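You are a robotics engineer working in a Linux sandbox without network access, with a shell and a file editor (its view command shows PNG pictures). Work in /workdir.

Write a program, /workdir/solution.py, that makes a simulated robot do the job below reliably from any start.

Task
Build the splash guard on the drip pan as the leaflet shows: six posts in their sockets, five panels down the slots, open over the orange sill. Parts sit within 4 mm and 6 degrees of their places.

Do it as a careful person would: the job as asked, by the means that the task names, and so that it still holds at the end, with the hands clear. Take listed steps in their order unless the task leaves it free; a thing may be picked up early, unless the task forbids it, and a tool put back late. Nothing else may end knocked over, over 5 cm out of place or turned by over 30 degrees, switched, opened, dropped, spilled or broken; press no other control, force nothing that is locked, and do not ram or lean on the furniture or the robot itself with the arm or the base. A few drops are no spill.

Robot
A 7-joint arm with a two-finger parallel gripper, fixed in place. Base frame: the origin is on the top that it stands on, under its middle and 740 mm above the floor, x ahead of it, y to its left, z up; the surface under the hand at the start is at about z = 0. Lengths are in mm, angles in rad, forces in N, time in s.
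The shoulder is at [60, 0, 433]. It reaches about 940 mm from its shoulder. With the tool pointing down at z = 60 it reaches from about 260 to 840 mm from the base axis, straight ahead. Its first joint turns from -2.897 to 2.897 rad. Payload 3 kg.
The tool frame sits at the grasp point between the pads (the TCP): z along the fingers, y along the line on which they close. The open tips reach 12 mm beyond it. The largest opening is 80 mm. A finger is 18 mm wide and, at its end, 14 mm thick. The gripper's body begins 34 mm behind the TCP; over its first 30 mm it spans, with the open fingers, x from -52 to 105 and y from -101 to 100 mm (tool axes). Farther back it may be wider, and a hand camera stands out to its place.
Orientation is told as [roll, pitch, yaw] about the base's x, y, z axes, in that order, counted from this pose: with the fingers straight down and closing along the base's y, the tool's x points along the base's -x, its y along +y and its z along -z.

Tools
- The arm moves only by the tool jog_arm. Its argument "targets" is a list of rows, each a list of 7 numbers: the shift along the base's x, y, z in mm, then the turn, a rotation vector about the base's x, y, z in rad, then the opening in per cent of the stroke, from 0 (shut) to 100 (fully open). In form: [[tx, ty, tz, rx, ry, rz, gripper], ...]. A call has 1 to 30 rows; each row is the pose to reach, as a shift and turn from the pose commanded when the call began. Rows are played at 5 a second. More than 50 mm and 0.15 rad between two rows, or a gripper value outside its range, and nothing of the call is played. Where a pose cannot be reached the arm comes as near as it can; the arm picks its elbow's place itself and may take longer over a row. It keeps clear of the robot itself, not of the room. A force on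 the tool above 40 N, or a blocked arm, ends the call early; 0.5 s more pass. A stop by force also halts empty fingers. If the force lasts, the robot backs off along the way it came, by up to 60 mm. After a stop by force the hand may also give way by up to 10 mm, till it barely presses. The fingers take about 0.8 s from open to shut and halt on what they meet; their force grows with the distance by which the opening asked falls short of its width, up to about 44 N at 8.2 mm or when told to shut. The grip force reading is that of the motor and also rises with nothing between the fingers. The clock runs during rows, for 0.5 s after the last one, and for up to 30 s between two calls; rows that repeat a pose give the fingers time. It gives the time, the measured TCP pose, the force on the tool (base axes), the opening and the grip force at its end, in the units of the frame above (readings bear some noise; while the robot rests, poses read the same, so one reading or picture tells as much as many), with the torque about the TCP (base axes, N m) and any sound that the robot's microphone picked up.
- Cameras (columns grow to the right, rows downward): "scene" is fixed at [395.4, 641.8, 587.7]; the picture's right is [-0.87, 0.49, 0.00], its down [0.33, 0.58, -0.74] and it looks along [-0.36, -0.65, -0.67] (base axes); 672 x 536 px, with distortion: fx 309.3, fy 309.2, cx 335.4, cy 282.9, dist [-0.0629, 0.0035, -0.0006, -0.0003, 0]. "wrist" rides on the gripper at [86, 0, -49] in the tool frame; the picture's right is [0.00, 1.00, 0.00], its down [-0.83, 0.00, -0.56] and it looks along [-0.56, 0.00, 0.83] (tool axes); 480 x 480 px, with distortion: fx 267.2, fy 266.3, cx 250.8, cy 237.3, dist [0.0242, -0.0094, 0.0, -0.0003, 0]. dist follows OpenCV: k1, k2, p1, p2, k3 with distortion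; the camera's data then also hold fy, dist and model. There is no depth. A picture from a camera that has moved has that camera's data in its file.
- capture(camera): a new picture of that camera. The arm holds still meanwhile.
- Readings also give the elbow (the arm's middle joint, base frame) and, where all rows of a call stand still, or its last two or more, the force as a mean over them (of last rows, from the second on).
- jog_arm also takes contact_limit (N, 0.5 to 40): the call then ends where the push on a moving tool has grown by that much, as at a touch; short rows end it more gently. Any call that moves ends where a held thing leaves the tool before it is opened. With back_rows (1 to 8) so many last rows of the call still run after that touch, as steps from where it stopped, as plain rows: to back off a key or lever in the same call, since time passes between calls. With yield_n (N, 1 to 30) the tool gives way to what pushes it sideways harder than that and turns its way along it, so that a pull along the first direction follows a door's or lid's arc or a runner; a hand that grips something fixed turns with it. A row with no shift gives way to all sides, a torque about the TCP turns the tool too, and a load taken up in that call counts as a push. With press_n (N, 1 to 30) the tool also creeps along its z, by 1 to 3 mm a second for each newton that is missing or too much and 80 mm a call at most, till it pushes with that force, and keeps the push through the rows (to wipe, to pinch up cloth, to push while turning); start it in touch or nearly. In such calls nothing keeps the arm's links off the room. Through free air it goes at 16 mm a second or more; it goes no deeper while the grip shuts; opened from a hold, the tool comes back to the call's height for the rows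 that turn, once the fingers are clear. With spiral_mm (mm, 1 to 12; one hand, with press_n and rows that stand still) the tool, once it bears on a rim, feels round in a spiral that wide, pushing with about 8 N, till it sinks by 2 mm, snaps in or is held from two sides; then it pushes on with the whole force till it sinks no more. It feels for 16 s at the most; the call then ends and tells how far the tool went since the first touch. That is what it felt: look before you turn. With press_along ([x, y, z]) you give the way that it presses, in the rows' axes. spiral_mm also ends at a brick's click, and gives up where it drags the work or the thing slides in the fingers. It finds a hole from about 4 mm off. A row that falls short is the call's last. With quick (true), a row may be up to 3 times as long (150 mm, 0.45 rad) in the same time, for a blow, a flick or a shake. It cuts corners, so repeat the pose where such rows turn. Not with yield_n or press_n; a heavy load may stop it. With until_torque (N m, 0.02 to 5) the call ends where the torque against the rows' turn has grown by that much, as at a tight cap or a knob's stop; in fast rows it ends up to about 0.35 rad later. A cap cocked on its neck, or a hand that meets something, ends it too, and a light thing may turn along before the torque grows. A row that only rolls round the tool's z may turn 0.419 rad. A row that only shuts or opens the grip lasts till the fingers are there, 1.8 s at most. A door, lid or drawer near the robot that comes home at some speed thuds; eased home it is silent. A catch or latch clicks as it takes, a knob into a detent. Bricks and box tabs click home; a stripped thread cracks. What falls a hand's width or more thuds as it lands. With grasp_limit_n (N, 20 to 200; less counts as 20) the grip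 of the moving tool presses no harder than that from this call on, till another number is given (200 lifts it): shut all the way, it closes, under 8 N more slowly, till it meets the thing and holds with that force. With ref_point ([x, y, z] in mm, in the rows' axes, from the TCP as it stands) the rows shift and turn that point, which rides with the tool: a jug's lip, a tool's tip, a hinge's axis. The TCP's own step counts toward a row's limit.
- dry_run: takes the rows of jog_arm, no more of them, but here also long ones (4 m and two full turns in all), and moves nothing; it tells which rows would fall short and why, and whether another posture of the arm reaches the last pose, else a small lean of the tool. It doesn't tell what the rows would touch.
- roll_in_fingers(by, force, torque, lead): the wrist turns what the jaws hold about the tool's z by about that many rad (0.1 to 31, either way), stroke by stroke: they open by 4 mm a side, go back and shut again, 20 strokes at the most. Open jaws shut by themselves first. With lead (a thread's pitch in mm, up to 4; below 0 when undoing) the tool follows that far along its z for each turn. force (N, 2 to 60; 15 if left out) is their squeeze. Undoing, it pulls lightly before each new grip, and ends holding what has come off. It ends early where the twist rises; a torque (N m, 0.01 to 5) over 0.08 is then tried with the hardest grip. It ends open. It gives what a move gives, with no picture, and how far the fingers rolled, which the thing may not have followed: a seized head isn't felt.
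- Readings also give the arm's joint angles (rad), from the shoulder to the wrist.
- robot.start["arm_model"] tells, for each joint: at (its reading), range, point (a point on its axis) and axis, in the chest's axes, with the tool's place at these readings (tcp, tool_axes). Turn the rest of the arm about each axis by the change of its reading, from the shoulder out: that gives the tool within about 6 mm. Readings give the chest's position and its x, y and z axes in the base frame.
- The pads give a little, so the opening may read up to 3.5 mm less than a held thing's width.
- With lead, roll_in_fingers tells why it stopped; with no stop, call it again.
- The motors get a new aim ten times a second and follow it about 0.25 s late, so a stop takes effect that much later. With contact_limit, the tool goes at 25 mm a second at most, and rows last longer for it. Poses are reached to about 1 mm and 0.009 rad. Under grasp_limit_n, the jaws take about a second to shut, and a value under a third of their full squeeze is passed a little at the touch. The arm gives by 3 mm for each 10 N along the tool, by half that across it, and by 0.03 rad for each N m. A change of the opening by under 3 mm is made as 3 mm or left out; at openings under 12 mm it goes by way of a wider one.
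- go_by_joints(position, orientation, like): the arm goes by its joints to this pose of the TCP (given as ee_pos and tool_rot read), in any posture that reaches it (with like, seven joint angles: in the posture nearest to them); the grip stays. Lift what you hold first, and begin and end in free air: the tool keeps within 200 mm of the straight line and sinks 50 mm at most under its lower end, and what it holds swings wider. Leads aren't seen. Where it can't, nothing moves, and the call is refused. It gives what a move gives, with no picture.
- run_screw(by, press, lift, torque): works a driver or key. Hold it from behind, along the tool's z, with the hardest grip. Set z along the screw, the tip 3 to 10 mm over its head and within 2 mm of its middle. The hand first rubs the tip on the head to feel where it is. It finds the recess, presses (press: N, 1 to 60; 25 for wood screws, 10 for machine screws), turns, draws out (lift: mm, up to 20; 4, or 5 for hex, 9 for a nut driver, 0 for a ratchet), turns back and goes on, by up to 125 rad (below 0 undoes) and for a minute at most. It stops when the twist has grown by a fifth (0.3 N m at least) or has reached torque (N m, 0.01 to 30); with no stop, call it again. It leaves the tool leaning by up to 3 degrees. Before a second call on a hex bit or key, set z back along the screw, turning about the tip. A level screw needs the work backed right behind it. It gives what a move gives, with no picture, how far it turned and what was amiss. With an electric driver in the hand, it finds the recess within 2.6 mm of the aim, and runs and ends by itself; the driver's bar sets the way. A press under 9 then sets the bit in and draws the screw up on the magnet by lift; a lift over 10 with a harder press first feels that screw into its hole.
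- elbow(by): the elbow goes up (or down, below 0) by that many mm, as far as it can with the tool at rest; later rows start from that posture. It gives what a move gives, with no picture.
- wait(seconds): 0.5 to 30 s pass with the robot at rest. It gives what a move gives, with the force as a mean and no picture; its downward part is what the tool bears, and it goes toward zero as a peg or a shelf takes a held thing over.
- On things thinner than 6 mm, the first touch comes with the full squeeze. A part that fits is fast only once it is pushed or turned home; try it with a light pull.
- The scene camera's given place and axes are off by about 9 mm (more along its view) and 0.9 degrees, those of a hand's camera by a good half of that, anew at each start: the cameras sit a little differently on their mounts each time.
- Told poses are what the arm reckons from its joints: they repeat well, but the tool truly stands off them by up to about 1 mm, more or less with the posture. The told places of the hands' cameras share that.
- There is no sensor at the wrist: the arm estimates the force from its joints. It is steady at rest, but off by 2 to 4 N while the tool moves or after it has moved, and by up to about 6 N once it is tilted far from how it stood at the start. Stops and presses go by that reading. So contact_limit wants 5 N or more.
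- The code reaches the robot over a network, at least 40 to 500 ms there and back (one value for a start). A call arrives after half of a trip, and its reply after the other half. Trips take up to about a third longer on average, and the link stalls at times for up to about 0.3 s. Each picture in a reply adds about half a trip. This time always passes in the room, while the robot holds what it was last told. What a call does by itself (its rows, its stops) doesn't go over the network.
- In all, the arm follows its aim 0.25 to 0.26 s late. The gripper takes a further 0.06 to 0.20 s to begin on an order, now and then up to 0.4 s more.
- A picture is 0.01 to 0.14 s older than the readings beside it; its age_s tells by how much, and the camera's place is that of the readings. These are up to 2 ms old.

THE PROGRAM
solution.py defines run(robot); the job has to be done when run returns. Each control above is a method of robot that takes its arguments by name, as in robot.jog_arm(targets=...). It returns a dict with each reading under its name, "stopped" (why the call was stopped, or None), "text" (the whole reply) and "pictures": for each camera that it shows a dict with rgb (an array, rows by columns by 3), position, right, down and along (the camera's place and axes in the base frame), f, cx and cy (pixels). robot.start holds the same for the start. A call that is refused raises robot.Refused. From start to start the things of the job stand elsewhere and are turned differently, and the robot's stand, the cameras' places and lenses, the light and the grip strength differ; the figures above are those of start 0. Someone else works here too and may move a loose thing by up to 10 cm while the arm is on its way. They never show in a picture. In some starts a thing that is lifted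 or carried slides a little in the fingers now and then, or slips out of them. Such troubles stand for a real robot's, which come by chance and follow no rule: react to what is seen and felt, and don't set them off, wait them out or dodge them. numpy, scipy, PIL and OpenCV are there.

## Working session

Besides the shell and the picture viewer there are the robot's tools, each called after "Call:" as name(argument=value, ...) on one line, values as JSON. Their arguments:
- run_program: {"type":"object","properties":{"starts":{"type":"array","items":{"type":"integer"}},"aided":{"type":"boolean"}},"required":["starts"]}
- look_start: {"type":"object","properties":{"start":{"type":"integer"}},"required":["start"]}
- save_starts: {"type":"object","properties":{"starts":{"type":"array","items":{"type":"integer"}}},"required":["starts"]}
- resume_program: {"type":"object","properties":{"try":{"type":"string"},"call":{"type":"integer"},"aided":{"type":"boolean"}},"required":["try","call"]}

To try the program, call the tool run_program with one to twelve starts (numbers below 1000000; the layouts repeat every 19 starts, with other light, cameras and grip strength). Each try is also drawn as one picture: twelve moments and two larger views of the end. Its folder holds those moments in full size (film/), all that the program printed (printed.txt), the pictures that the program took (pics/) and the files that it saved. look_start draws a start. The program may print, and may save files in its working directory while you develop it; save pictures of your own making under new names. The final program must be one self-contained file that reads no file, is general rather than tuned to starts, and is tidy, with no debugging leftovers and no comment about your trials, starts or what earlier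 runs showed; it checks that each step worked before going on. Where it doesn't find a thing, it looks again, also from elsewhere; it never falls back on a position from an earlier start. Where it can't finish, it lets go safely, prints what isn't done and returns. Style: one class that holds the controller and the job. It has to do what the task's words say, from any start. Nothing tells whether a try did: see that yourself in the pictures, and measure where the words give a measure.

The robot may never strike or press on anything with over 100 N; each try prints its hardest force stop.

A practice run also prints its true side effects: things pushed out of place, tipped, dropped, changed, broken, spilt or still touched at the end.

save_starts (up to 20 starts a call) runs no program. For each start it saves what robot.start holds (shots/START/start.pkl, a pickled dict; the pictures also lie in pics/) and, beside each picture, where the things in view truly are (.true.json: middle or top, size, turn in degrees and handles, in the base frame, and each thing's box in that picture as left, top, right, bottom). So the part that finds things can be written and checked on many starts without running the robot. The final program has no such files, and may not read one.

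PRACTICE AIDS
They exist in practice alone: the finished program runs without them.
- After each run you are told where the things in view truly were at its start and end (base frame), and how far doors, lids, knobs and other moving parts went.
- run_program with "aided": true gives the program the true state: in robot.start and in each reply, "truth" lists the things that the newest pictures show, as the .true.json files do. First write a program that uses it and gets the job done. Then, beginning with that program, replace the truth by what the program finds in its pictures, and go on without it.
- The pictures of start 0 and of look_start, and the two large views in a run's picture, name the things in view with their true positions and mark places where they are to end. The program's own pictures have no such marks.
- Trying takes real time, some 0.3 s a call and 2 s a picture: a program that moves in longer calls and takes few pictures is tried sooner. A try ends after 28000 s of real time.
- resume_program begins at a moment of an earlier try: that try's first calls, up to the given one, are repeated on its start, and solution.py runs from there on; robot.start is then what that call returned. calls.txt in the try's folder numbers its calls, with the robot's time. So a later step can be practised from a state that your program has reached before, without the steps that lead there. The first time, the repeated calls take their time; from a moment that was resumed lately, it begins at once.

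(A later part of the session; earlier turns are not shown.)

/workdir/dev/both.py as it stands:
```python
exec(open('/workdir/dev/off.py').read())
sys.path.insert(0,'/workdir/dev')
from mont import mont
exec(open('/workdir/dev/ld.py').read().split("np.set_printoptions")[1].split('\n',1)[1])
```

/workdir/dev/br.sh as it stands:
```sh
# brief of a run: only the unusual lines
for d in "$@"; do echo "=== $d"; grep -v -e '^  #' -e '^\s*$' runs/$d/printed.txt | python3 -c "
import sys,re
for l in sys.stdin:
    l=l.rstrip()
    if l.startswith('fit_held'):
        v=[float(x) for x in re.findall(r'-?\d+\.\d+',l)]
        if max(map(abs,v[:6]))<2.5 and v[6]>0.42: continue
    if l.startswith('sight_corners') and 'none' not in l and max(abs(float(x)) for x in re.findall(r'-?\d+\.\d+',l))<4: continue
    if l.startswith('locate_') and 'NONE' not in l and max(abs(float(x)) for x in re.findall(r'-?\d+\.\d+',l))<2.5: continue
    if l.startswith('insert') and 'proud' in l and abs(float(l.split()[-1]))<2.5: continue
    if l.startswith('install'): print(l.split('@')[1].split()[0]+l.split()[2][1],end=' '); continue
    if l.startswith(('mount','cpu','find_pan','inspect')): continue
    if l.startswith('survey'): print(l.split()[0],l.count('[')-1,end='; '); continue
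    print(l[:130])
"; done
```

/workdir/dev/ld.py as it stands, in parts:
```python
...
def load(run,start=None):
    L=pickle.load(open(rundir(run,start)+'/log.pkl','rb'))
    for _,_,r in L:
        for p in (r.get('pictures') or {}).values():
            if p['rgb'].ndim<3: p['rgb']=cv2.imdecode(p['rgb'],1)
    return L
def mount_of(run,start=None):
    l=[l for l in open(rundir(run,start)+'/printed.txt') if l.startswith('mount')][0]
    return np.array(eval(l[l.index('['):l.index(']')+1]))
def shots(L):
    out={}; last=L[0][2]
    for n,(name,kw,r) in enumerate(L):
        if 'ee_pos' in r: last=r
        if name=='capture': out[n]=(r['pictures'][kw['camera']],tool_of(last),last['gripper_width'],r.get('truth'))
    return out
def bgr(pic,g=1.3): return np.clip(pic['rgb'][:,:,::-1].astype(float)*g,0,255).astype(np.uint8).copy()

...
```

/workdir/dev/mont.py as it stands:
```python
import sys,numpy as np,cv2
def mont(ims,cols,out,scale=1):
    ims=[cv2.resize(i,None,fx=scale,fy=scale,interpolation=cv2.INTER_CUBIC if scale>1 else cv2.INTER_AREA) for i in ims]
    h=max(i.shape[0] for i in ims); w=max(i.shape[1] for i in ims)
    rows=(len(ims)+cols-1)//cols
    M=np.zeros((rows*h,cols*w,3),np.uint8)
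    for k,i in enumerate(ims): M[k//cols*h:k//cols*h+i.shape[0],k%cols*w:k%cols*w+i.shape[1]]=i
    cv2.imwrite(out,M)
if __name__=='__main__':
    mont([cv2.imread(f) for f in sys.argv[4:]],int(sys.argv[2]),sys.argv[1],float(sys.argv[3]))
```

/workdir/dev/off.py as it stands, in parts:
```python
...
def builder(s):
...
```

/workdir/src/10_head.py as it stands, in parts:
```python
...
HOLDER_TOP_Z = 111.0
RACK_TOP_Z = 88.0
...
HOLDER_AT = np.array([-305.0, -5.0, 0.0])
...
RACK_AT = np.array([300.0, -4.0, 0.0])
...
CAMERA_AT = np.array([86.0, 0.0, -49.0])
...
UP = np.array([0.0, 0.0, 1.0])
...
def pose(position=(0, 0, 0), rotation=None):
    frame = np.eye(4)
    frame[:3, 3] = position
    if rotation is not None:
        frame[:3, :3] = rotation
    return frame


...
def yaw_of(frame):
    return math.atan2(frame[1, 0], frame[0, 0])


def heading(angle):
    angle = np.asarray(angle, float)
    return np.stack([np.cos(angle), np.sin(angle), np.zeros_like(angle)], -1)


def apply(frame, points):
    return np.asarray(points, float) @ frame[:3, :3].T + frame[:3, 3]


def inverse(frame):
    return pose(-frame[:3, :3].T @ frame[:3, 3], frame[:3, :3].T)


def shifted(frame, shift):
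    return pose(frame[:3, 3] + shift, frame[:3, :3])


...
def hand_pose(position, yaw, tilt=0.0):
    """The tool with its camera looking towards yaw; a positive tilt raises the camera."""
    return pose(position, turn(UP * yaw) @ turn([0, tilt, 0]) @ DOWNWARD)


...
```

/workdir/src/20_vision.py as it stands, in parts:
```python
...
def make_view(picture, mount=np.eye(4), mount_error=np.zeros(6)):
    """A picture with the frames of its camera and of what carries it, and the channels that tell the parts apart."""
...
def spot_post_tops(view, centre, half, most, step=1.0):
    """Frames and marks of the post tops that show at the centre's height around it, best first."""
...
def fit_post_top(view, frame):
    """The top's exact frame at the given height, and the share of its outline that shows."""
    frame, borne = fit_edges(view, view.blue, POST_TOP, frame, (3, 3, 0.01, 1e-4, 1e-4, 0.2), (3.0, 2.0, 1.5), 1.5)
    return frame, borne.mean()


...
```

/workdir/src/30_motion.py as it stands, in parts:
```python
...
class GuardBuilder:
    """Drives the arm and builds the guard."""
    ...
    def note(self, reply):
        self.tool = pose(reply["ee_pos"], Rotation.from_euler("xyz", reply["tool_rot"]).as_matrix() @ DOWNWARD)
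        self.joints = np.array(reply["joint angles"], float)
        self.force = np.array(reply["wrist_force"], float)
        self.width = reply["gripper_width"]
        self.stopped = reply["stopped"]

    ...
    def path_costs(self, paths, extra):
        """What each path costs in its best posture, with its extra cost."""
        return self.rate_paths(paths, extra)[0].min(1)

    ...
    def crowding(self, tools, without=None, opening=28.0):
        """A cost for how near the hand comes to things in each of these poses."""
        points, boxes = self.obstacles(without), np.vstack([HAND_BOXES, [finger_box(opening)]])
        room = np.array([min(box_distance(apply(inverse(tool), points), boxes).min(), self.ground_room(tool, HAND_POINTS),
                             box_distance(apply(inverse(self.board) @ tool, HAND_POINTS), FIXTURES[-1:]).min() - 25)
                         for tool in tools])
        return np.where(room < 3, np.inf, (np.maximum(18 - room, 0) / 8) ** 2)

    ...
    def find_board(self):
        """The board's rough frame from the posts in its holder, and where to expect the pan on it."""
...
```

Call:
run_program(starts=[116,101,109,100,115,105,102,103], aided=true)

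```text
start 116: the program ran to its end; ended at 444 s after 255 calls; force stops 0; side effects: none; picture: runs/051_start116/film.png
truly, at the start (base frame, mm): hexagonal drip pan middle [361.0, -56.0, 27.0], turned -59.0 degrees; slotted corner post middle [614.0, 239.0, 60.0], turned -135.0 degrees; slotted corner post middle [568.0, 193.0, 60.0], turned -110.0 degrees; slotted corner post middle [522.0, 147.0, 60.0], turned -85.0 degrees; slotted corner post middle [677.0, 175.0, 60.0], turned -60.0 degrees; slotted corner post middle [631.0, 129.0, 60.0], turned -35.0 degrees; slotted corner post middle [585.0, 83.0, 60.0], turned -10.0 degrees; guard panel middle [105.0, -199.0, 48.0], turned -135.0 degrees; guard panel middle [139.0, -233.0, 48.0], turned -135.0 degrees; guard panel middle [173.0, -267.0, 48.0], turned -135.0 degrees; guard panel middle [206.0, -301.0, 48.0], turned -135.0 degrees; guard panel middle [240.0, -335.0, 48.0], turned -135.0 degrees; splash guard leaflet middle [577.0, -247.0, 133.0], turned -135.0 degrees; splash guard kit board middle [387.0, -58.0, 14.0], turned -135.0 degrees
truly, at the end (base frame, mm): hexagonal drip pan middle [362.0, -55.0, 27.0], turned -59.0 degrees; slotted corner post middle [227.0, -58.0, 66.0], turned 62.0 degrees; slotted corner post middle [297.0, -173.0, 66.0], turned 2.0 degrees; slotted corner post middle [433.0, -170.0, 66.0], turned -179.0 degrees; slotted corner post middle [291.0, 61.0, 66.0], turned -118.0 degrees; slotted corner post middle [426.0, 64.0, 66.0], turned -59.0 degrees; slotted corner post middle [497.0, -51.0, 66.0], turned -117.0 degrees; guard panel middle [461.0, 7.0, 72.0], turned -59.0 degrees; guard panel middle [359.0, 63.0, 72.0], turned 1.0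 degrees; guard panel middle [258.0, 1.0, 72.0], turned 62.0 degrees; guard panel middle [364.0, -172.0, 72.0], turned 1.0 degrees; guard panel middle [465.0, -110.0, 72.0], turned -118.0 degrees; splash guard kit board middle [388.0, -58.0, 14.0], turned -135.0 degrees; splash guard leaflet middle [577.0, -247.0, 133.0], turned -135.0 degrees

start 101: the program ran to its end; ended at 379 s after 247 calls; force stops 0; side effects: none; picture: runs/051_start101/film.png
truly, at the start (base frame, mm): hexagonal drip pan middle [444.0, 59.0, 27.0], turned 46.0 degrees; slotted corner post middle [720.0, 345.0, 60.0], turned -135.0 degrees; slotted corner post middle [674.0, 299.0, 60.0], turned -110.0 degrees; slotted corner post middle [628.0, 253.0, 60.0], turned -85.0 degrees; slotted corner post middle [783.0, 281.0, 60.0], turned -60.0 degrees; slotted corner post middle [738.0, 235.0, 60.0], turned -35.0 degrees; slotted corner post middle [692.0, 189.0, 60.0], turned -10.0 degrees; guard panel middle [211.0, -93.0, 48.0], turned -135.0 degrees; guard panel middle [245.0, -127.0, 48.0], turned -135.0 degrees; guard panel middle [279.0, -161.0, 48.0], turned -135.0 degrees; guard panel middle [312.0, -195.0, 48.0], turned -135.0 degrees; guard panel middle [346.0, -229.0, 48.0], turned -135.0 degrees; splash guard kit board middle [494.0, 48.0, 14.0], turned -135.0 degrees
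truly, at the end (base frame, mm): hexagonal drip pan middle [444.0, 59.0, 27.0], turned 46.0 degrees; slotted corner post middle [314.0, 92.0, 66.0], turned 46.0 degrees; slotted corner post middle [350.0, -37.0, 66.0], turned 106.0 degrees; slotted corner post middle [576.0, 26.0, 66.0], turned -134.0 degrees; slotted corner post middle [407.0, 189.0, 66.0], turned -14.0 degrees; slotted corner post middle [538.0, 156.0, 66.0], turned -74.0 degrees; slotted corner post middle [481.0, -71.0, 66.0], turned -74.0 degrees; guard panel middle [474.0, 172.0, 72.0], turned 166.0 degrees; guard panel middle [360.0, 140.0, 72.0], turned 46.0 degrees; guard panel middle [332.0, 27.0, 72.0], turned 106.0 degrees; guard panel middle [558.0, 90.0, 72.0], turned -74.0 degrees; guard panel middle [417.0, -54.0, 72.0], turned 166.0 degrees; splash guard kit board middle [494.0, 48.0, 14.0], turned -135.0 degrees; splash guard leaflet middle [683.0, -141.0, 133.0], turned -135.0 degrees

start 109: the program ran to its end; ended at 361 s after 242 calls; force stops 0; side effects: none; picture: runs/051_start109/film.png
truly, at the start (base frame, mm): hexagonal drip pan middle [384.0, 73.0, 27.0], turned -54.0 degrees; slotted corner post middle [685.0, 310.0, 60.0], turned -135.0 degrees; slotted corner post middle [639.0, 264.0, 60.0], turned -110.0 degrees; slotted corner post middle [593.0, 218.0, 60.0], turned -85.0 degrees; slotted corner post middle [748.0, 246.0, 60.0], turned -60.0 degrees; slotted corner post middle [702.0, 200.0, 60.0], turned -35.0 degrees; slotted corner post middle [656.0, 154.0, 60.0], turned -10.0 degrees; guard panel middle [175.0, -129.0, 48.0], turned -135.0 degrees; guard panel middle [209.0, -163.0, 48.0], turned -135.0 degrees; guard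 panel middle [243.0, -197.0, 48.0], turned -135.0 degrees; guard panel middle [277.0, -231.0, 48.0], turned -135.0 degrees; guard panel middle [311.0, -265.0, 48.0], turned -135.0 degrees; splash guard kit board middle [458.0, 13.0, 14.0], turned -135.0 degrees
truly, at the end (base frame, mm): hexagonal drip pan middle [385.0, 73.0, 27.0], turned -55.0 degrees; slotted corner post middle [251.0, 61.0, 66.0], turned 65.0 degrees; slotted corner post middle [329.0, -50.0, 66.0], turned 126.0 degrees; slotted corner post middle [463.0, -37.0, 66.0], turned -175.0 degrees; slotted corner post middle [307.0, 183.0, 66.0], turned -115.0 degrees; slotted corner post middle [441.0, 196.0, 66.0], turned -55.0 degrees; slotted corner post middle [519.0, 86.0, 66.0], turned 6.0 degrees; guard panel middle [375.0, 190.0, 72.0], turned -175.0 degrees; guard panel middle [480.0, 141.0, 72.0], turned -55.0 degrees; guard panel middle [279.0, 123.0, 72.0], turned 65.0 degrees; guard panel middle [396.0, -43.0, 72.0], turned -175.0 degrees; guard panel middle [491.0, 24.0, 72.0], turned -115.0 degrees; splash guard kit board middle [458.0, 13.0, 14.0], turned -135.0 degrees

start 100: the program ran to its end; ended at 385 s after 263 calls; force stops 0; side effects: none; picture: runs/051_start100/film.png
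truly, at the start (base frame, mm): hexagonal drip pan middle [335.0, -185.0, 27.0], turned 97.0 degrees; slotted corner post middle [703.0, -265.0, 60.0], turned 180.0 degrees; slotted corner post middle [638.0, -265.0, 60.0], turned -155.0 degrees; slotted corner post middle [573.0, -265.0, 60.0], turned -130.0 degrees; slotted corner post middle [703.0, -355.0, 60.0], turned -105.0 degrees; slotted corner post middle [638.0, -355.0, 60.0], turned -80.0 degrees; slotted corner post middle [573.0, -355.0, 60.0], turned -55.0 degrees; guard panel middle [33.0, -215.0, 48.0], turned 180.0 degrees; guard panel middle [33.0, -263.0, 48.0], turned 180.0 degrees; guard panel middle [33.0, -311.0, 48.0], turned 180.0 degrees; guard panel middle [33.0, -359.0, 48.0], turned 180.0 degrees; guard panel middle [33.0, -407.0, 48.0], turned 180.0 degrees; splash guard kit board middle [333.0, -315.0, 14.0], turned 180.0 degrees
truly, at the end (base frame, mm): hexagonal drip pan middle [335.0, -186.0, 27.0], turned 97.0 degrees; slotted corner post middle [443.0, -105.0, 66.0], turned 157.0 degrees; slotted corner post middle [459.0, -238.0, 66.0], turned -143.0 degrees; slotted corner post middle [352.0, -320.0, 66.0], turned 157.0 degrees; slotted corner post middle [319.0, -52.0, 66.0], turned -23.0 degrees; slotted corner post middle [210.0, -133.0, 66.0], turned 37.0 degrees; slotted corner post middle [227.0, -267.0, 66.0], turned 97.0 degrees; guard panel middle [380.0, -79.0, 72.0], turned 157.0 degrees; guard panel middle [264.0, -92.0, 72.0], turned 37.0 degrees; guard panel middle [218.0, -200.0, 72.0], turned 97.0 degrees; guard panel middle [406.0, -279.0, 72.0], turned -143.0 degrees; guard panel middle [289.0, -293.0, 72.0], turned 157.0 degrees; splash guard kit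 board middle [333.0, -315.0, 14.0], turned 180.0 degrees

start 115: the program ran to its end; ended at 385 s after 255 calls; force stops 0; side effects: none; picture: runs/051_start115/film.png
truly, at the start (base frame, mm): hexagonal drip pan middle [335.0, -214.0, 27.0], turned -20.0 degrees; slotted corner post middle [703.0, -265.0, 60.0], turned 180.0 degrees; slotted corner post middle [638.0, -265.0, 60.0], turned -155.0 degrees; slotted corner post middle [573.0, -265.0, 60.0], turned -130.0 degrees; slotted corner post middle [703.0, -355.0, 60.0], turned -105.0 degrees; slotted corner post middle [638.0, -355.0, 60.0], turned -80.0 degrees; slotted corner post middle [573.0, -355.0, 60.0], turned -55.0 degrees; guard panel middle [33.0, -215.0, 48.0], turned 180.0 degrees; guard panel middle [33.0, -263.0, 48.0], turned 180.0 degrees; guard panel middle [33.0, -311.0, 48.0], turned 180.0 degrees; guard panel middle [33.0, -359.0, 48.0], turned 180.0 degrees; guard panel middle [33.0, -407.0, 48.0], turned 180.0 degrees; splash guard kit board middle [333.0, -315.0, 14.0], turned 180.0 degrees
truly, at the end (base frame, mm): hexagonal drip pan middle [335.0, -214.0, 27.0], turned -20.0 degrees; slotted corner post middle [438.0, -126.0, 66.0], turned 160.0 degrees; slotted corner post middle [462.0, -259.0, 66.0], turned -140.0 degrees; slotted corner post middle [359.0, -346.0, 66.0], turned 160.0 degrees; slotted corner post middle [311.0, -81.0, 66.0], turned -20.0 degrees; slotted corner post middle [208.0, -168.0, 66.0], turned 160.0 degrees; slotted corner post middle [232.0, -301.0, 66.0], turned -139.0 degrees; guard panel middle [450.0, -193.0, 72.0], turned -80.0 degrees; guard panel middle [375.0, -103.0, 72.0], turned -20.0 degrees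; guard panel middle [259.0, -125.0, 72.0], turned -139.0 degrees; guard panel middle [220.0, -234.0, 72.0], turned 100.0 degrees; guard panel middle [411.0, -302.0, 72.0], turned -140.0 degrees; splash guard kit board middle [333.0, -315.0, 14.0], turned -180.0 degrees

start 105: the program ran to its end; ended at 353 s after 233 calls; force stops 0; side effects: none; picture: runs/051_start105/film.png
truly, at the start (base frame, mm): hexagonal drip pan middle [355.0, -239.0, 27.0], turned -95.0 degrees; slotted corner post middle [753.0, -265.0, 60.0], turned 180.0 degrees; slotted corner post middle [688.0, -265.0, 60.0], turned -155.0 degrees; slotted corner post middle [623.0, -265.0, 60.0], turned -130.0 degrees; slotted corner post middle [753.0, -355.0, 60.0], turned -105.0 degrees; slotted corner post middle [688.0, -355.0, 60.0], turned -80.0 degrees; slotted corner post middle [623.0, -355.0, 60.0], turned -55.0 degrees; guard panel middle [83.0, -215.0, 48.0], turned 180.0 degrees; guard panel middle [83.0, -263.0, 48.0], turned 180.0 degrees; guard panel middle [83.0, -311.0, 48.0], turned 180.0 degrees; guard panel middle [83.0, -359.0, 48.0], turned 180.0 degrees; guard panel middle [83.0, -407.0, 48.0], turned 180.0 degrees; splash guard leaflet middle [383.0, -583.0, 133.0], turned 180.0 degrees; splash guard kit board middle [383.0, -315.0, 14.0], turned 180.0 degrees
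truly, at the end (base frame, mm): hexagonal drip pan middle [356.0, -239.0, 27.0], turned -95.0 degrees; slotted corner post middle [245.0, -161.0, 66.0], turned 25.0 degrees; slotted corner post middle [233.0, -296.0, 66.0], turned 85.0 degrees; slotted corner post middle [344.0, -373.0, 66.0], turned 145.0 degrees; slotted corner post middle [368.0, -104.0, 66.0], turned -155.0 degrees; slotted corner post middle [478.0, -182.0, 66.0], turned -95.0 degrees; slotted corner post middle [466.0, -317.0, 66.0], turned -35.0 degrees; guard panel middle [423.0, -143.0, 72.0], turned -35.0 degrees; guard panel middle [473.0, -249.0, 72.0], turned -95.0 degrees; guard panel middle [307.0, -133.0, 72.0], turned 25.0 degrees; guard panel middle [289.0, -334.0, 72.0], turned 145.0 degrees; guard panel middle [405.0, -345.0, 72.0], turned -155.0 degrees; splash guard kit board middle [383.0, -315.0, 14.0], turned 180.0 degrees; splash guard leaflet middle [383.0, -583.0, 133.0], turned 180.0 degrees

start 102: the program ran to its end; ended at 798 s after 398 calls; force stops 0; side effects: none; picture: runs/051_start102/film.png
truly, at the start (base frame, mm): hexagonal drip pan middle [401.0, -185.0, 27.0], turned -2.0 degrees; slotted corner post middle [803.0, -265.0, 60.0], turned 180.0 degrees; slotted corner post middle [738.0, -265.0, 60.0], turned -155.0 degrees; slotted corner post middle [673.0, -265.0, 60.0], turned -130.0 degrees; slotted corner post middle [803.0, -355.0, 60.0], turned -105.0 degrees; slotted corner post middle [738.0, -355.0, 60.0], turned -80.0 degrees; slotted corner post middle [673.0, -355.0, 60.0], turned -55.0 degrees; guard panel middle [133.0, -215.0, 48.0], turned 180.0 degrees; guard panel middle [133.0, -263.0, 48.0], turned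 180.0 degrees; guard panel middle [133.0, -311.0, 48.0], turned 180.0 degrees; guard panel middle [133.0, -359.0, 48.0], turned 180.0 degrees; guard panel middle [133.0, -407.0, 48.0], turned 180.0 degrees
truly, at the end (base frame, mm): hexagonal drip pan middle [400.0, -186.0, 27.0], turned -2.0 degrees; slotted corner post middle [337.0, -67.0, 66.0], turned -2.0 degrees; slotted corner post middle [265.0, -181.0, 66.0], turned 58.0 degrees; slotted corner post middle [329.0, -300.0, 66.0], turned 118.0 degrees; slotted corner post middle [472.0, -72.0, 66.0], turned 178.0 degrees; slotted corner post middle [535.0, -191.0, 66.0], turned -122.0 degrees; slotted corner post middle [464.0, -305.0, 66.0], turned -62.0 degrees; guard panel middle [297.0, -240.0, 72.0], turned 118.0 degrees; guard panel middle [301.0, -124.0, 72.0], turned 58.0 degrees; guard panel middle [499.0, -248.0, 72.0], turned -122.0 degrees; guard panel middle [404.0, -69.0, 72.0], turned -2.0 degrees; guard panel middle [504.0, -132.0, 72.0], turned -62.0 degrees; splash guard kit board middle [433.0, -315.0, 14.0], turned 180.0 degrees

start 103: the program ran to its end; ended at 326 s after 224 calls; force stops 0; side effects: none; picture: runs/051_start103/film.png
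truly, at the start (base frame, mm): hexagonal drip pan middle [476.0, 152.0, 27.0], turned -64.0 degrees; slotted corner post middle [755.0, 380.0, 60.0], turned -135.0 degrees; slotted corner post middle [709.0, 335.0, 60.0], turned -110.0 degrees; slotted corner post middle [663.0, 289.0, 60.0], turned -85.0 degrees; slotted corner post middle [819.0, 317.0, 60.0], turned -60.0 degrees; slotted corner post middle [773.0, 271.0, 60.0], turned -35.0 degrees; slotted corner post middle [727.0, 225.0, 60.0], turned -10.0 degrees; guard panel middle [246.0, -58.0, 48.0], turned -135.0 degrees; guard panel middle [280.0, -92.0, 48.0], turned -135.0 degrees; guard panel middle [314.0, -126.0, 48.0], turned -135.0 degrees; guard panel middle [348.0, -160.0, 48.0], turned -135.0 degrees; guard panel middle [382.0, -194.0, 48.0], turned -135.0 degrees; splash guard leaflet middle [718.0, -106.0, 133.0], turned -135.0 degrees; splash guard kit board middle [529.0, 83.0, 14.0], turned -135.0 degrees
truly, at the end (base frame, mm): hexagonal drip pan middle [475.0, 152.0, 27.0], turned -64.0 degrees; slotted corner post middle [341.0, 161.0, 66.0], turned 56.0 degrees; slotted corner post middle [400.0, 40.0, 66.0], turned 116.0 degrees; slotted corner post middle [534.0, 31.0, 66.0], turned 176.0 degrees; slotted corner post middle [417.0, 273.0, 66.0], turned -124.0 degrees; slotted corner post middle [551.0, 264.0, 66.0], turned -64.0 degrees; slotted corner post middle [610.0, 143.0, 66.0], turned -4.0 degrees; guard panel middle [379.0, 216.0, 72.0], turned -124.0 degrees; guard panel middle [484.0, 268.0, 72.0], turned -4.0 degrees; guard panel middle [581.0, 203.0, 72.0], turned -64.0 degrees; guard panel middle [467.0, 35.0, 72.0], turned -4.0 degrees; guard panel middle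 [573.0, 87.0, 72.0], turned -124.0 degrees; splash guard kit board middle [529.0, 83.0, 14.0], turned -135.0 degrees; splash guard leaflet middle [718.0, -106.0, 133.0], turned -135.0 degrees
```

```bash
cd /workdir; cat src/*.py > final_backup.py; sh dev/br.sh $(ls runs | grep ^051) | cut -c1-200; for r in runs/051_*; do echo $r $(grep -c REFUSED $r/printed.txt) $(grep -c ' go_ ' $r/printed.txt) $(grep cpu $r/printed.txt); done
```

```text
=== 051_start100
survey_holder@19 6; 37o 55o 73o fit_held@87 top [0.6, 0.1, -0.3] low [0.5, 0.1, -0.4] share 0.42 tilt 32 x 8
92o 111o 133o survey_rack@137 5; 156a 175a 201a 231a 254a The splash guard is built.
=== 051_start101
survey_holder@13 6; 32o 51o 70o 89o 108o 129o survey_rack@131 5; 150a fit_held@164 top [1.4, -0.2, -3.0] low [0.3, -0.2, -3.0] share 0.58 tilt 0 x 1
insert@167 proud 2.7
lower@174 press 1.4
176a 198a 219a insert@235 proud 17.7
lower@243 press 1.7
245a The splash guard is built.
=== 051_start102
survey_holder@13 5; 32o 50o 69o 88o 107o survey_holder@109 1; 128o survey_rack@128 0; search_fallen@137 n=3 ([459.3, -261.5, 40.0], [54.0, 5.4, 23.8]) mark 0.48 truth []
search_fallen@143 n=3 ([442.3, -235.7, 41.5], [-27.1, 24.9, -112.6]) mark 0.38 truth []
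search_fallen@153 n=3 ([685.1, -299.1, 22.8], [-4.0, 1.0, 88.3]) mark 0.39 truth []
search_fallen@160 n=3 ([682.2, -297.8, 27.1], [-9.7, -0.3, 89.8]) mark 0.33 truth []
search_fallen@166 n=3 ([132.4, -261.8, 55.9], [88.6, -2.1, -179.8]) mark 0.71 truth []
search_fallen@172 n=3 ([132.8, -215.3, 56.7], [-84.0, -0.5, 0.2]) mark 0.66 truth []
fit_held@180 top [3.7, -0.2, -2.1] low [0.8, -1.4, -2.1] share 0.54 tilt -0 x -0
fit_held@184 top [-6.4, 0.5, 8.7] low [1.2, -0.0, 8.6] share 0.59 tilt 2 x 4
fit_held@186 top [1.5, -0.0, -1.5] low [2.9, -0.4, -1.6] share 0.43 tilt -3 x -3
insert@189 proud 6.4
lower@196 press 2.0
198a survey_rack@198 0; search_fallen@206 n=3 ([459.0, -263.6, 40.8], [-51.4, -3.8, -156.7]) mark 0.49 truth []
search_fallen@212 n=3 ([445.3, -234.3, 51.1], [37.0, -3.8, 59.5]) mark 0.36 truth []
search_fallen@222 n=3 ([683.1, -297.0, 25.7], [-5.1, -1.1, 89.5]) mark 0.41 truth []
search_fallen@228 n=3 ([683.3, -296.8, 25.6], [11.6, 2.5, -89.7]) mark 0.33 truth []
search_fallen@234 n=3 ([505.0, -259.9, 69.6], [89.3, -1.4, 59.1]) mark 0.39 truth []
search_fallen@240 n=3 ([133.5, -310.1, 53.8], [89.2, 1.0, 179.4]) mark 0.70 truth []
search_fallen@246 n=3 ([133.0, -310.9, 51.1], [-89.7, -0.9, -0.4]) mark 0.78 truth []
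264a survey_rack@264 0; search_fallen@270 n=3 ([132.8, -262.2, 54.6], [88.9, -0.2, -179.8]) mark 0.79 truth []
search_fallen@276 n=3 ([132.2, -263.8, 52.6], [89.2, 0.4, -0.8]) mark 0.73 truth []
Setback: the panel does not come to rest.
fit_held@297 top [-0.3, 0.2, 4.3] low [-1.0, -0.1, 4.3] share 0.60 tilt -0 x 1
302a survey_rack@302 0; search_fallen@306 n=2 ([132.1, -406.5, 47.6], [-88.8, -0.8, -0.4]) mark 0.69 truth []
search_fallen@312 n=3 ([132.3, -406.1, 57.0], [-87.1, -0.1, 179.9]) mark 0.77 truth []
fit_held@320 top [0.3, 0.8, 8.8] low [0.4, -0.2, 8.8] share 0.71 tilt -0 x 12
insert@328 proud 3.1
lower@335 press 1.4
337a survey_rack@337 0; search_fallen@346 n=3 ([133.2, -357.1, 57.0], [88.6, 1.1, -179.9]) mark 0.75 truth []
search_fallen@355 n=3 ([133.4, -356.6, 51.2], [-89.1, 0.2, -0.9]) mark 0.72 truth []
ODD 363 ['stopped in row 4: the held thing left the tool; the commanded pose is now the measured one']
Setback: stopped in row 4: the held thing left the tool; the commanded pose is now the measured one.
survey_rack@366 0; search_fallen@372 n=3 ([123.4, -356.4, 56.2], [89.1, -0.3, 178.8]) mark 0.69 truth []
search_fallen@378 n=3 ([122.8, -357.2, 51.1], [88.8, -0.7, 179.6]) mark 0.70 truth []
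fit_held@387 top [-0.9, 0.9, 2.8] low [0.2, 1.2, 2.8] share 0.74 tilt 0 x -0
396a The splash guard is built.
=== 051_start103
survey_holder@12 6; 31o 49o 68o 87o 106o 126o survey_rack@129 5; 147a 166a 185a 204a 222a The splash guard is built.
=== 051_start105
survey_holder@13 6; 32o 50o 69o 88o 107o 127o survey_rack@129 5; 149a 167a 189a 210a 230a The splash guard is built.
=== 051_start109
survey_holder@12 6; 30o 48o 66o 86o 105o 124o survey_rack@126 5; 150a 172a 194a 215a insert@230 proud 27.5
lower@237 press 2.0
239a The splash guard is built.
=== 051_start115
survey_holder@13 6; 31o ODD 39 ['stopped in row 4: the held thing left the tool; the commanded pose is now the measured one']
Setback: stopped in row 4: the held thing left the tool; the commanded pose is now the measured one.
survey_holder@44 5; 63o 81o fit_held@95 top [0.3, -0.0, -0.2] low [0.2, 0.1, -0.2] share 0.41 tilt 32 x 7
100o 119o ELBOW 138 {'by': 4.304567702527379}
ELBOW 141 {'by': 6.703237671982492}
143o survey_rack@146 5; fit_held@156 top [-0.2, 0.5, 1.6] low [2.8, 0.7, 1.5] share 0.65 tilt 0 x 0
fit_held@161 top [-0.2, -0.1, -1.7] low [-3.0, -0.2, -1.7] share 0.62 tilt -2 x 0
166a insert@182 proud 2.5
185a 208a 229a 249a The splash guard is built.
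=== 051_start116
survey_holder@14 6; 33o 52o 72o 90o 109o 129o survey_rack@132 5; 153a 176a insert@195 proud 27.8
lower@204 press 2.2
206a 227a 252a The splash guard is built.
runs/051_start100 7 70 cpu 38
runs/051_start101 0 52 cpu 46
runs/051_start102 0 121 cpu 203
runs/051_start103 0 40 cpu 38
runs/051_start105 1 48 cpu 38
runs/051_start109 1 52 cpu 46
runs/051_start115 4 55 cpu 41
runs/051_start116 1 65 cpu 44
```

```bash
cd /workdir && cat src/22_panel.py && sed -n 60,351p src/20_vision.py && cat > /tmp/a.py <<'E'
exec(open('/workdir/dev/ld.py').read())
L=load(51,102); S=shots(L); print([n for n in S if n<20 or 120<n<140])
for n in range(120,132): print(n,L[n][0],L[n][2].get('ee_pos'))
E
python3 /tmp/a.py
```

```text
# ---------------------------------------------------------------- panels
# A panel's frame lies in the middle of its top edge, x along it, z up.

HALVES = [upright((0, 0, 0), k * np.pi) for k in range(2)]
EDGE_HALF = PANEL_LENGTH / 2 - PANEL_CHAMFER
PANEL_TOP = np.concatenate([segment((-EDGE_HALF + 2, side * PANEL_THICK / 2, 0), (EDGE_HALF - 2, side * PANEL_THICK / 2, 0),
                                    (0, side, 0), 24) for side in (-1, 1)])


def spot_panel_tops(view, frame, half_x, half_y, most):
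    """Frames and marks of the bright top edges that lie about along the frame's x, best first."""
    step = 0.75
    offsets = plan_grid(pose(), PANEL_LENGTH / 2 + 6, 6, step)
    template = (np.clip((PANEL_THICK / 2 - np.abs(offsets[..., 1])) / step + 0.5, 0, 1)
                * np.clip((PANEL_LENGTH / 2 - 1 - np.abs(offsets[..., 0])) / step + 0.5, 0, 1))
    rows, columns = np.array(template.shape) // 2
    found = []
    for yaw in np.radians(np.arange(-4.5, 4.6, 1.5)):
        turned = frame @ upright((0, 0, 0), yaw)
        grid = plan_grid(turned, half_x + columns * step, half_y + rows * step, step)
        flat, covered = rectify(view, view.white, grid)
        ridge = cv2.morphologyEx(flat, cv2.MORPH_TOPHAT, np.ones((11, 1)))
        score = (match(np.minimum(ridge, 0.2), template, 0.015) * covered)[rows:-rows, columns:-columns]
        grid, best = grid[rows:-rows, columns:-columns], score.argmax(1)
        for row, _ in peaks(score.max(1, keepdims=True), 15 / step, 0.35, most + 2):
            found.append((pose(grid[row, best[row]], turned[:3, :3]), score[row, best[row]]))
    tops = []
    for top, mark in sorted(found, key=lambda item: -item[1]):
        if all(abs((top[:3, 3] - other[:3, 3]) @ frame[:3, 1]) > 15 for other, _ in tops):
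            tops.append((top, mark))
    return tops[:most]


def fit_panel_top(view, frame):
    """The top edge's exact line at the given height, and the share of its outline that shows."""
    frame, borne = fit_edges(view, view.white, PANEL_TOP, frame, (0.01, 2, 0.01, 1e-4, 1e-4, 0.03), (2.5, 1.5), 0.02)
    return frame, borne.mean()


def rectify(view, image, grid):
    """The image as it lies on the grid's points, and where it covers them."""
    pixels = project(view, grid)
    return sample(image, pixels), in_picture(view, pixels, 1)


def match(image, template, floor):
    """Normalised correlation at each pixel; the floor keeps flat regions from scoring."""
    template = (template - template.mean()) / template.std()
    mean = cv2.blur(image, template.shape[::-1])
    variance = np.maximum(cv2.blur(image * image, template.shape[::-1]) - mean * mean, 0)
    return cv2.filter2D(image, -1, (template / template.size).astype(np.float32)) / np.sqrt(variance + floor ** 2)


def peaks(score, spacing, least, most):
    """The best local maxima, as (row, column)."""
    score, found = score.copy(), []
    while len(found) < most and score.max() > least:
        row, column = np.unravel_index(score.argmax(), score.shape)
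        found.append((row, column))
        cv2.circle(score, (int(column), int(row)), int(spacing), -1, -1)
    return found


def outline(points, tangents, outwards):
    """Samples of an edge: where it is, how it runs and which way leads from its bright side to its dark side."""
    return np.stack(np.broadcast_arrays(points, tangents, outwards), -2).reshape(-1, 3, 3).astype(float)


def segment(a, b, outward, count):
    a, b = np.asarray(a, float), np.asarray(b, float)
    return outline(a + np.outer((np.arange(count) + 0.5) / count, b - a), (b - a) / np.linalg.norm(b - a), outward)


def arc(radius, angles, height=0.0):
    return outline(radius * heading(angles) + UP * height, heading(np.asarray(angles) + np.pi / 2), heading(angles))


def moved(frame, edge):
    edge = edge @ frame[:3, :3].T
    edge[:, 0] += frame[:3, 3]
    return edge


def edge_means(values, edges):
    """From rows of values for the samples of all the edges, the mean over each edge."""
    counts = np.array([len(edge) for edge in edges])
    return np.add.reduceat(values, np.cumsum(counts) - counts, axis=1) / counts


def find_edges(view, image, edge, reach, contrast):
    """Where the picture shows each sample of the edge: pixels, normals and which were found.

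    In an image of several channels any change of colour counts, whichever side is the brighter.
    """
    pixels = project(view, edge[:, 0])
    run = project(view, edge[:, 0] + 0.1 * edge[:, 1]) - pixels
    normals = run[:, ::-1] * (1, -1) / (np.linalg.norm(run, axis=1, keepdims=True) + 1e-9)
    side = ((project(view, edge[:, 0] + 0.1 * edge[:, 2]) - pixels) * normals).sum(1, keepdims=True)
    normals = np.where(side < 0, -normals, normals)
    offsets = np.arange(-reach - 1.5, reach + 1.6, 0.25)
    profile = sample(image, pixels[:, None] + offsets[:, None] * normals[:, None])
    drop = -4 * ndimage.gaussian_filter1d(profile, 2.5, axis=1, order=1, mode="nearest")
    if image.ndim == 3:
        drop = np.sqrt((drop ** 2).mean(2))
    best = 6 + (drop * (1 - 0.4 * (offsets / reach) ** 2))[:, 6:-6].argmax(1)
    rows = np.arange(len(edge))
    for _ in range(3):
        best += (drop[rows, best + 1] > drop[rows, best]).astype(int) - (drop[rows, best - 1] > drop[rows, best])
    before, peak, after = drop[rows, best - 1], drop[rows, best], drop[rows, best + 1]
    offset = offsets[best] + 0.25 * np.clip(0.5 * (before - after) / np.minimum(before - 2 * peak + after, -1e-6), -1, 1)
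    pixels = pixels + offset[:, None] * normals
    return pixels, normals, (peak > contrast) & (np.abs(offset) < reach) & in_picture(view, pixels)


def fit_edges(view, image, edge, frame, spread, reaches, contrast=2.0):
    """Moves the frame till its edge lies on the picture's.

    spread tells how far each of its six freedoms is expected to be off. Returns the frame and, for each
    sample of the edge, whether the picture bears it out.
    """
    spread = np.r_[spread, 0.3]
    change = np.zeros(7)
    for reach in reaches:
        pixels, normals, found = find_edges(view, image, moved(nudged(frame, change * spread), edge), reach, contrast)

        def misses(trial):
            seen = project(view, apply(nudged(frame, trial * spread), edge[:, 0]))
            return ((seen - pixels) * normals).sum(1) + trial[6] * spread[6]

        def residuals(trial):
            miss = misses(trial)[found] / 0.5
            scale = max(reach / 2, 1.0)
            return np.r_[np.sign(miss) * scale * np.sqrt(np.log1p((miss / scale) ** 2)), trial]

        change = least_squares(residuals, change, max_nfev=12).x
    return nudged(frame, change * spread), found & (np.abs(misses(change)) < 0.9)


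# ---------------------------------------------------------------- the pan
# Its frame lies in the middle of the rim's plane; socket k is at k * 60 degrees, the sill between sockets 5 and 0.

SOCKETS = [upright(SOCKET_CIRCLE * heading(k * np.pi / 3), k * np.pi / 3) for k in range(6)]
SOCKET_PLACES = np.array([socket[:3, 3] for socket in SOCKETS])
SILL = np.linspace(SOCKET_PLACES[5], SOCKET_PLACES[0], 12)[2:-2] + 14 * UP
DISC_SAMPLES = 32
DISCS = np.concatenate([moved(socket, arc(DISC_RADIUS, np.arange(DISC_SAMPLES) * 2 * np.pi / DISC_SAMPLES))
                        for socket in SOCKETS])


def disc_scores(view, grid, step):
    """How much each grid point looks like a white disc with a dark hole."""
    flat, covered = rectify(view, np.log(view.gray + 10), grid)
    radius = np.linalg.norm(plan_grid(pose(), 16, 16, step), axis=2)
    template = cv2.GaussianBlur(((radius < DISC_RADIUS) & (radius > 7)).astype(np.float32), (0, 0), 1.5 / step)
    return match(flat, template, 0.12) * covered


def sill_scores(view, frame):
    """For each side of the pan, the share of it that is orange."""
    shares = np.linspace(0.25, 0.75, 9)[:, None, None]
    points = SOCKET_PLACES * (1 - shares) + np.roll(SOCKET_PLACES, 1, 0) * shares + 10 * UP
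    pixels = project(view, apply(frame, points))
    return (sample(cv2.dilate(view.is_orange, np.ones((3, 3))), pixels) * in_picture(view, pixels)).mean(0)


def search_pan(view, centre, half, slack, with_posts=False):
    """The pan's rough frame from its sockets, or the posts in them, and its sill; or None."""
    step = 2.0
    grid = plan_grid(pose((centre[0], centre[1], RIM_Z)), half, half, step)
    score = disc_scores(view, grid, step)
    found = [(grid[spot], score[spot]) for spot in peaks(score, 20 / step, 0.3, 40)]
    if with_posts:
        tops = spot_post_tops(view, (centre[0], centre[1], RIM_Z + POST_BODY), half, 16, 1.5)
        found += [(top[:3, 3] - POST_BODY * UP, mark) for top, mark in tops]
    if len(found) < 3:
        return None
    places, marks = map(np.array, zip(*found))
    best, best_mark = None, 0.0
    for a in places:
        for b in places[np.abs(np.linalg.norm(places - a, axis=1) - SOCKET_CIRCLE) < slack]:
            yaw = math.atan2(*(b - a)[1::-1]) - 2 * np.pi / 3
            frame = upright((a + b) / 2 - SOCKET_CIRCLE * math.cos(np.pi / 6) * heading(yaw + np.pi / 6), yaw)
            distances = np.linalg.norm(apply(frame, SOCKET_PLACES)[:, None] - places, axis=2)
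            near, nearest = distances.min(1) < 1.5 * slack, distances.argmin(1)
            if near.sum() < 3:
                continue
            frame = align(SOCKET_PLACES[near], places[nearest[near]])
            sill = sill_scores(view, frame)
            mark = marks[nearest[near]].sum() + 2 * sill.max()
            if sill.max() > 0.5 and mark > best_mark:
                best, best_mark = frame @ upright((0, 0, 0), sill.argmax() * np.pi / 3), mark
    return best


def align(model, seen, weights=None):
    """The upright frame that lays the model's points on those seen."""
    middles = [np.average(points, 0, weights) for points in (model, seen)]
    a, b = (model - middles[0]) @ (1, 1j, 0), (seen - middles[1]) @ (1, 1j, 0)
    yaw = np.angle(np.average(b * a.conj(), weights=weights))
    return upright(middles[1] - turn(UP * yaw) @ middles[0], yaw)


def spot_sockets(view, frame, half):
    """The sockets that show near where the frame has them: their numbers and pixels."""
    numbers, pixels = [], []
    for k, socket in enumerate(SOCKETS):
        grid = plan_grid(frame @ socket, half + 16, half + 16, 1.0)
        score = disc_scores(view, grid, 1.0)[16:-16, 16:-16]
        for spot in peaks(score, 1, 0.45, 1):
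            pixel = project(view, grid[16:-16, 16:-16][spot])
            if in_picture(view, pixel, 8):
                numbers.append(k)
                pixels.append(pixel)
    return numbers, np.array(pixels).reshape(-1, 2)


def disc_samples(numbers):
    return DISCS.reshape(6, DISC_SAMPLES, 3, 3)[list(numbers)].reshape(-1, 3, 3)


FINGER_TIPS = np.concatenate([segment((9, side * 42, FINGER_TIP), (9, side * 49, FINGER_TIP), (0, 0, -1), 30)
                              for side in (-1, 1)])


def fit_mount(views, frame):
    """The hand camera's mounting error and the pan's frame, from views of the sockets and the open fingers."""
    spread = np.array([6, 6, 10, 0.012, 0.012, 0.012, 50, 50, 0.05, 0.004, 0.004, 0.3, 0.3, 3.0])
    spotted = [spot_sockets(view, frame, 26) for view in views]
    sights = [(view, numbers, pixels) for view, (numbers, pixels) in zip(views, spotted) if len(numbers) >= 2]
    if len(sights) < 3:
        return None

    def place(trial):
        for view in views:
            view.frame = nudged(view.told, trial[:6] * spread[:6])
        return nudged(frame, trial[6:12] * spread[6:12])

    def centre_misses(trial):
        pan = place(trial)
        return np.concatenate([(project(view, apply(pan, SOCKET_PLACES[numbers])) - pixels).ravel()
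                               for view, numbers, pixels in sights] + [0.5 * trial])

    def edges(trial):
        """Each edge with its view, its image, and by how many pixels it seems shifted."""
        pan, (bloom, tip_shift) = place(trial), trial[12:] * spread[12:]
        return ([(view, view.gray, moved(pan, disc_samples(numbers)), bloom) for view, numbers, _ in sights]
                + [(views[0], fingers, moved(views[0].tool, FINGER_TIPS), tip_shift)])

    def edge_misses(trial):
        misses = [((project(view, edge[:, 0]) - pixels) * normals).sum(1)[found] + shift
                  for (view, _, edge, shift), (pixels, normals, found) in zip(edges(trial), seen)]
        return np.concatenate(misses + [0.3 * trial])

    fingers = np.mean([view.gray for view in views], 0)
    change = least_squares(centre_misses, np.zeros(len(spread)), loss="soft_l1").x
    for tip_reach, loss in ((15.0, "soft_l1"), (4.0, "cauchy")):
        seen = [find_edges(view, image, edge, tip_reach if image is fingers else 2.5, 3.0)
                for view, image, edge, _ in edges(change)]
        result = least_squares(edge_misses, change, loss=loss, f_scale=0.4)
        change = result.x
    if np.percentile(np.abs(result.fun), 75) > 0.7:
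        return None
    return change[:6] * spread[:6], place(change)


# ---------------------------------------------------------------- posts
# A post's frame lies in the middle of its top, z up along it, x through one of its three slots.

THIRDS = [upright((0, 0, 0), k * 2 * np.pi / 3) for k in range(3)]


def post_top_outline():
    lip = math.sqrt(POST_RADIUS ** 2 - NOTCH_HALF ** 2)
    first = math.asin(NOTCH_HALF / POST_RADIUS) + 0.12
    third = np.concatenate([arc(POST_RADIUS - 0.1, np.linspace(first, 2 * np.pi / 3 - first, 10)),
                            segment((4, NOTCH_HALF, 0), (lip - 0.7, NOTCH_HALF, 0), (0, -1, 0), 6),
                            segment((4, -NOTCH_HALF, 0), (lip - 0.7, -NOTCH_HALF, 0), (0, 1, 0), 6),
                            segment((CORE_RADIUS, -2, 0), (CORE_RADIUS, 2, 0), (1, 0, 0), 3)])
    return np.concatenate([moved(frame, third) for frame in THIRDS])


POST_TOP = post_top_outline()


def post_top_template(yaw, step):
    points = plan_grid(upright((0, 0, 0), -yaw), 14, 14, step)
    depth = POST_RADIUS - np.linalg.norm(points, axis=2)
    for frame in THIRDS:
        local = apply(frame, points)
        depth = np.minimum(depth, np.maximum(CORE_RADIUS - local[..., 0], np.abs(local[..., 1]) - NOTCH_HALF))
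    return np.clip(0.5 + depth / (1.5 * step), 0, 1)


def spot_post_tops(view, centre, half, most, step=1.0):
    """Frames and marks of the post tops that show at the centre's height around it, best first."""
    grid = plan_grid(pose(centre), half + 14, half + 14, step)
    flat, covered = rectify(view, np.maximum(view.blue, 0), grid)
    yaws = np.arange(20) * np.pi / 30
    scores = np.array([match(flat, post_top_template(yaw, step), 4.0) for yaw in yaws]) * covered
    inner = round(14 / step)
    scores, grid = scores[:, inner:-inner, inner:-inner], grid[inner:-inner, inner:-inner]
    best = scores.max(0)
    return [(upright(grid[spot], yaws[scores[:, spot[0], spot[1]].argmax()]), best[spot])
            for spot in peaks(best, 24 / step, 0.5, most)]


def fit_post_top(view, frame):
    """The top's exact frame at the given height, and the share of its outline that shows."""
    frame, borne = fit_edges(view, view.blue, POST_TOP, frame, (3, 3, 0.01, 1e-4, 1e-4, 0.2), (3.0, 2.0, 1.5), 1.5)
    return frame, borne.mean()


def search_holder(views, centre, half):
    """The frame of the holder's grid of posts (x either way along it) and the share of them that shows blue."""
    step = 6.0
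    grid = plan_grid(pose((centre[0], centre[1], 0)), half, half, step)
    blue, seen = 0.0, 0.5
    for view in views:
        for height in (40, 56, 72, 88, 104):
            flat, covered = rectify(view, cv2.blur(view.is_blue, (3, 3)), grid + height * UP)
            blue, seen = blue + flat * covered, seen + covered
    columns = (blue / seen).astype(np.float32)
    best = (0.0, None)
    for yaw in np.arange(0, np.pi, np.pi / 60):
        offsets = HOLDER_GRID @ turn(UP * yaw)[:2, :2].T / step
        score = np.mean([ndimage.shift(columns, -offset[::-1], order=1) for offset in offsets], 0)
        if score.max() > best[0]:
            best = (score.max(), upright(grid[np.unravel_index(score.argmax(), score.shape)], yaw))
    return best[1], best[0]


[2, 4, 6, 8, 10, 13, 17, 123, 128, 131, 133, 135, 137, 139]
120 go_by_joints [475.3, -65.3, 225.8]
121 dry_run None
122 jog_arm [475.1, -65.7, 167.0]
123 capture None
124 jog_arm [471.8, -71.6, 128.5]
125 jog_arm [472.3, -71.1, 103.6]
126 jog_arm [472.4, -71.2, 103.4]
127 jog_arm [474.9, -65.9, 166.8]
128 capture None
129 go_by_joints [462.7, -205.5, 195.0]
130 go_by_joints [126.8, -262.0, 270.8]
131 capture None
```

```bash
cd /workdir && cat > /tmp/a.py <<'E'
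exec(open('/workdir/dev/both.py').read())
L=load(51,102); S=shots(L)
b0,posts,panels=builder(7)
b=GuardBuilder(Record(start=L[0][2])); b.find_board()
print('board err',(inverse(b0.board)@b.board)[:3,3],np.degrees(yaw_of(inverse(b0.board)@b.board)))
b.pan=b0.pan; b.mount_error=mount_of(51,102)
v=make_view(S[13][0],b.mount,b.mount_error)
centre = apply(b.board, HOLDER_AT + UP * HOLDER_TOP_Z)
for top,m in spot_post_tops(v,centre,150,10): print(apply(inverse(b0.board),top[:3,3]),round(float(m),2),fit_post_top(v,top)[1])
cv2.imwrite('/tmp/v.png',cv2.resize(bgr(S[13][0]),None,fx=1.6,fy=1.6))
b.note(L[127][2]); b.posts.placed.update(range(6)); b.posts.stock=[]
rack = b.board @ pose(RACK_AT + UP * RACK_TOP_Z)
for doubt in (30,0):
  b.board_doubt=doubt
  for h,lead in ((230,110),(200,100),(170,80),(230,40)):
    yaws=yaw_of(rack)+np.radians([-90,90,-60,-120,60,120])
    tools=[hand_pose((0,0,0),y) for y in yaws]; tools=[shifted(t,rack[:3,3]+h*UP-lead*heading(y)-t[:3,:3]@CAMERA_AT) for t,y in zip(tools,yaws)]
    print(doubt,h,lead,b.crowding(tools),b.path_costs([[t] for t in tools],0.0))
E
python3 /tmp/a.py
```

```text
board err [ 33.84 -67.97   0.  ] -3.000000000000016
[-304.   40.  111.] 0.89 1.0
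[-239.   40.  111.] 0.88 1.0
[-304.  -50.  111.] 0.87 1.0
[-369.  -49.  111.] 0.85 1.0
[-239.  -50.  111.] 0.8 0.9733333333333334
30 230 110 [0. 0. 0. 0. 0. 0.] [inf inf inf inf inf inf]
30 200 100 [0. 0. 0. 0. 0. 0.] [inf inf inf inf inf inf]
30 170 80 [0. 0. 0. 0. 0. 0.] [inf inf inf inf inf inf]
30 230 40 [0. 0. 0. 0. 0. 0.] [ inf 6.5   inf  inf  inf 6.59]
0 230 110 [0. 0. 0. 0. 0. 0.] [inf inf inf inf inf inf]
0 200 100 [0. 0. 0. 0. 0. 0.] [inf inf inf inf inf inf]
0 170 80 [0. 0. 0. 0. 0. 0.] [inf inf inf inf inf inf]
0 230 40 [0. 0. 0. 0. 0. 0.] [ inf 6.48  inf  inf  inf 6.58]
```

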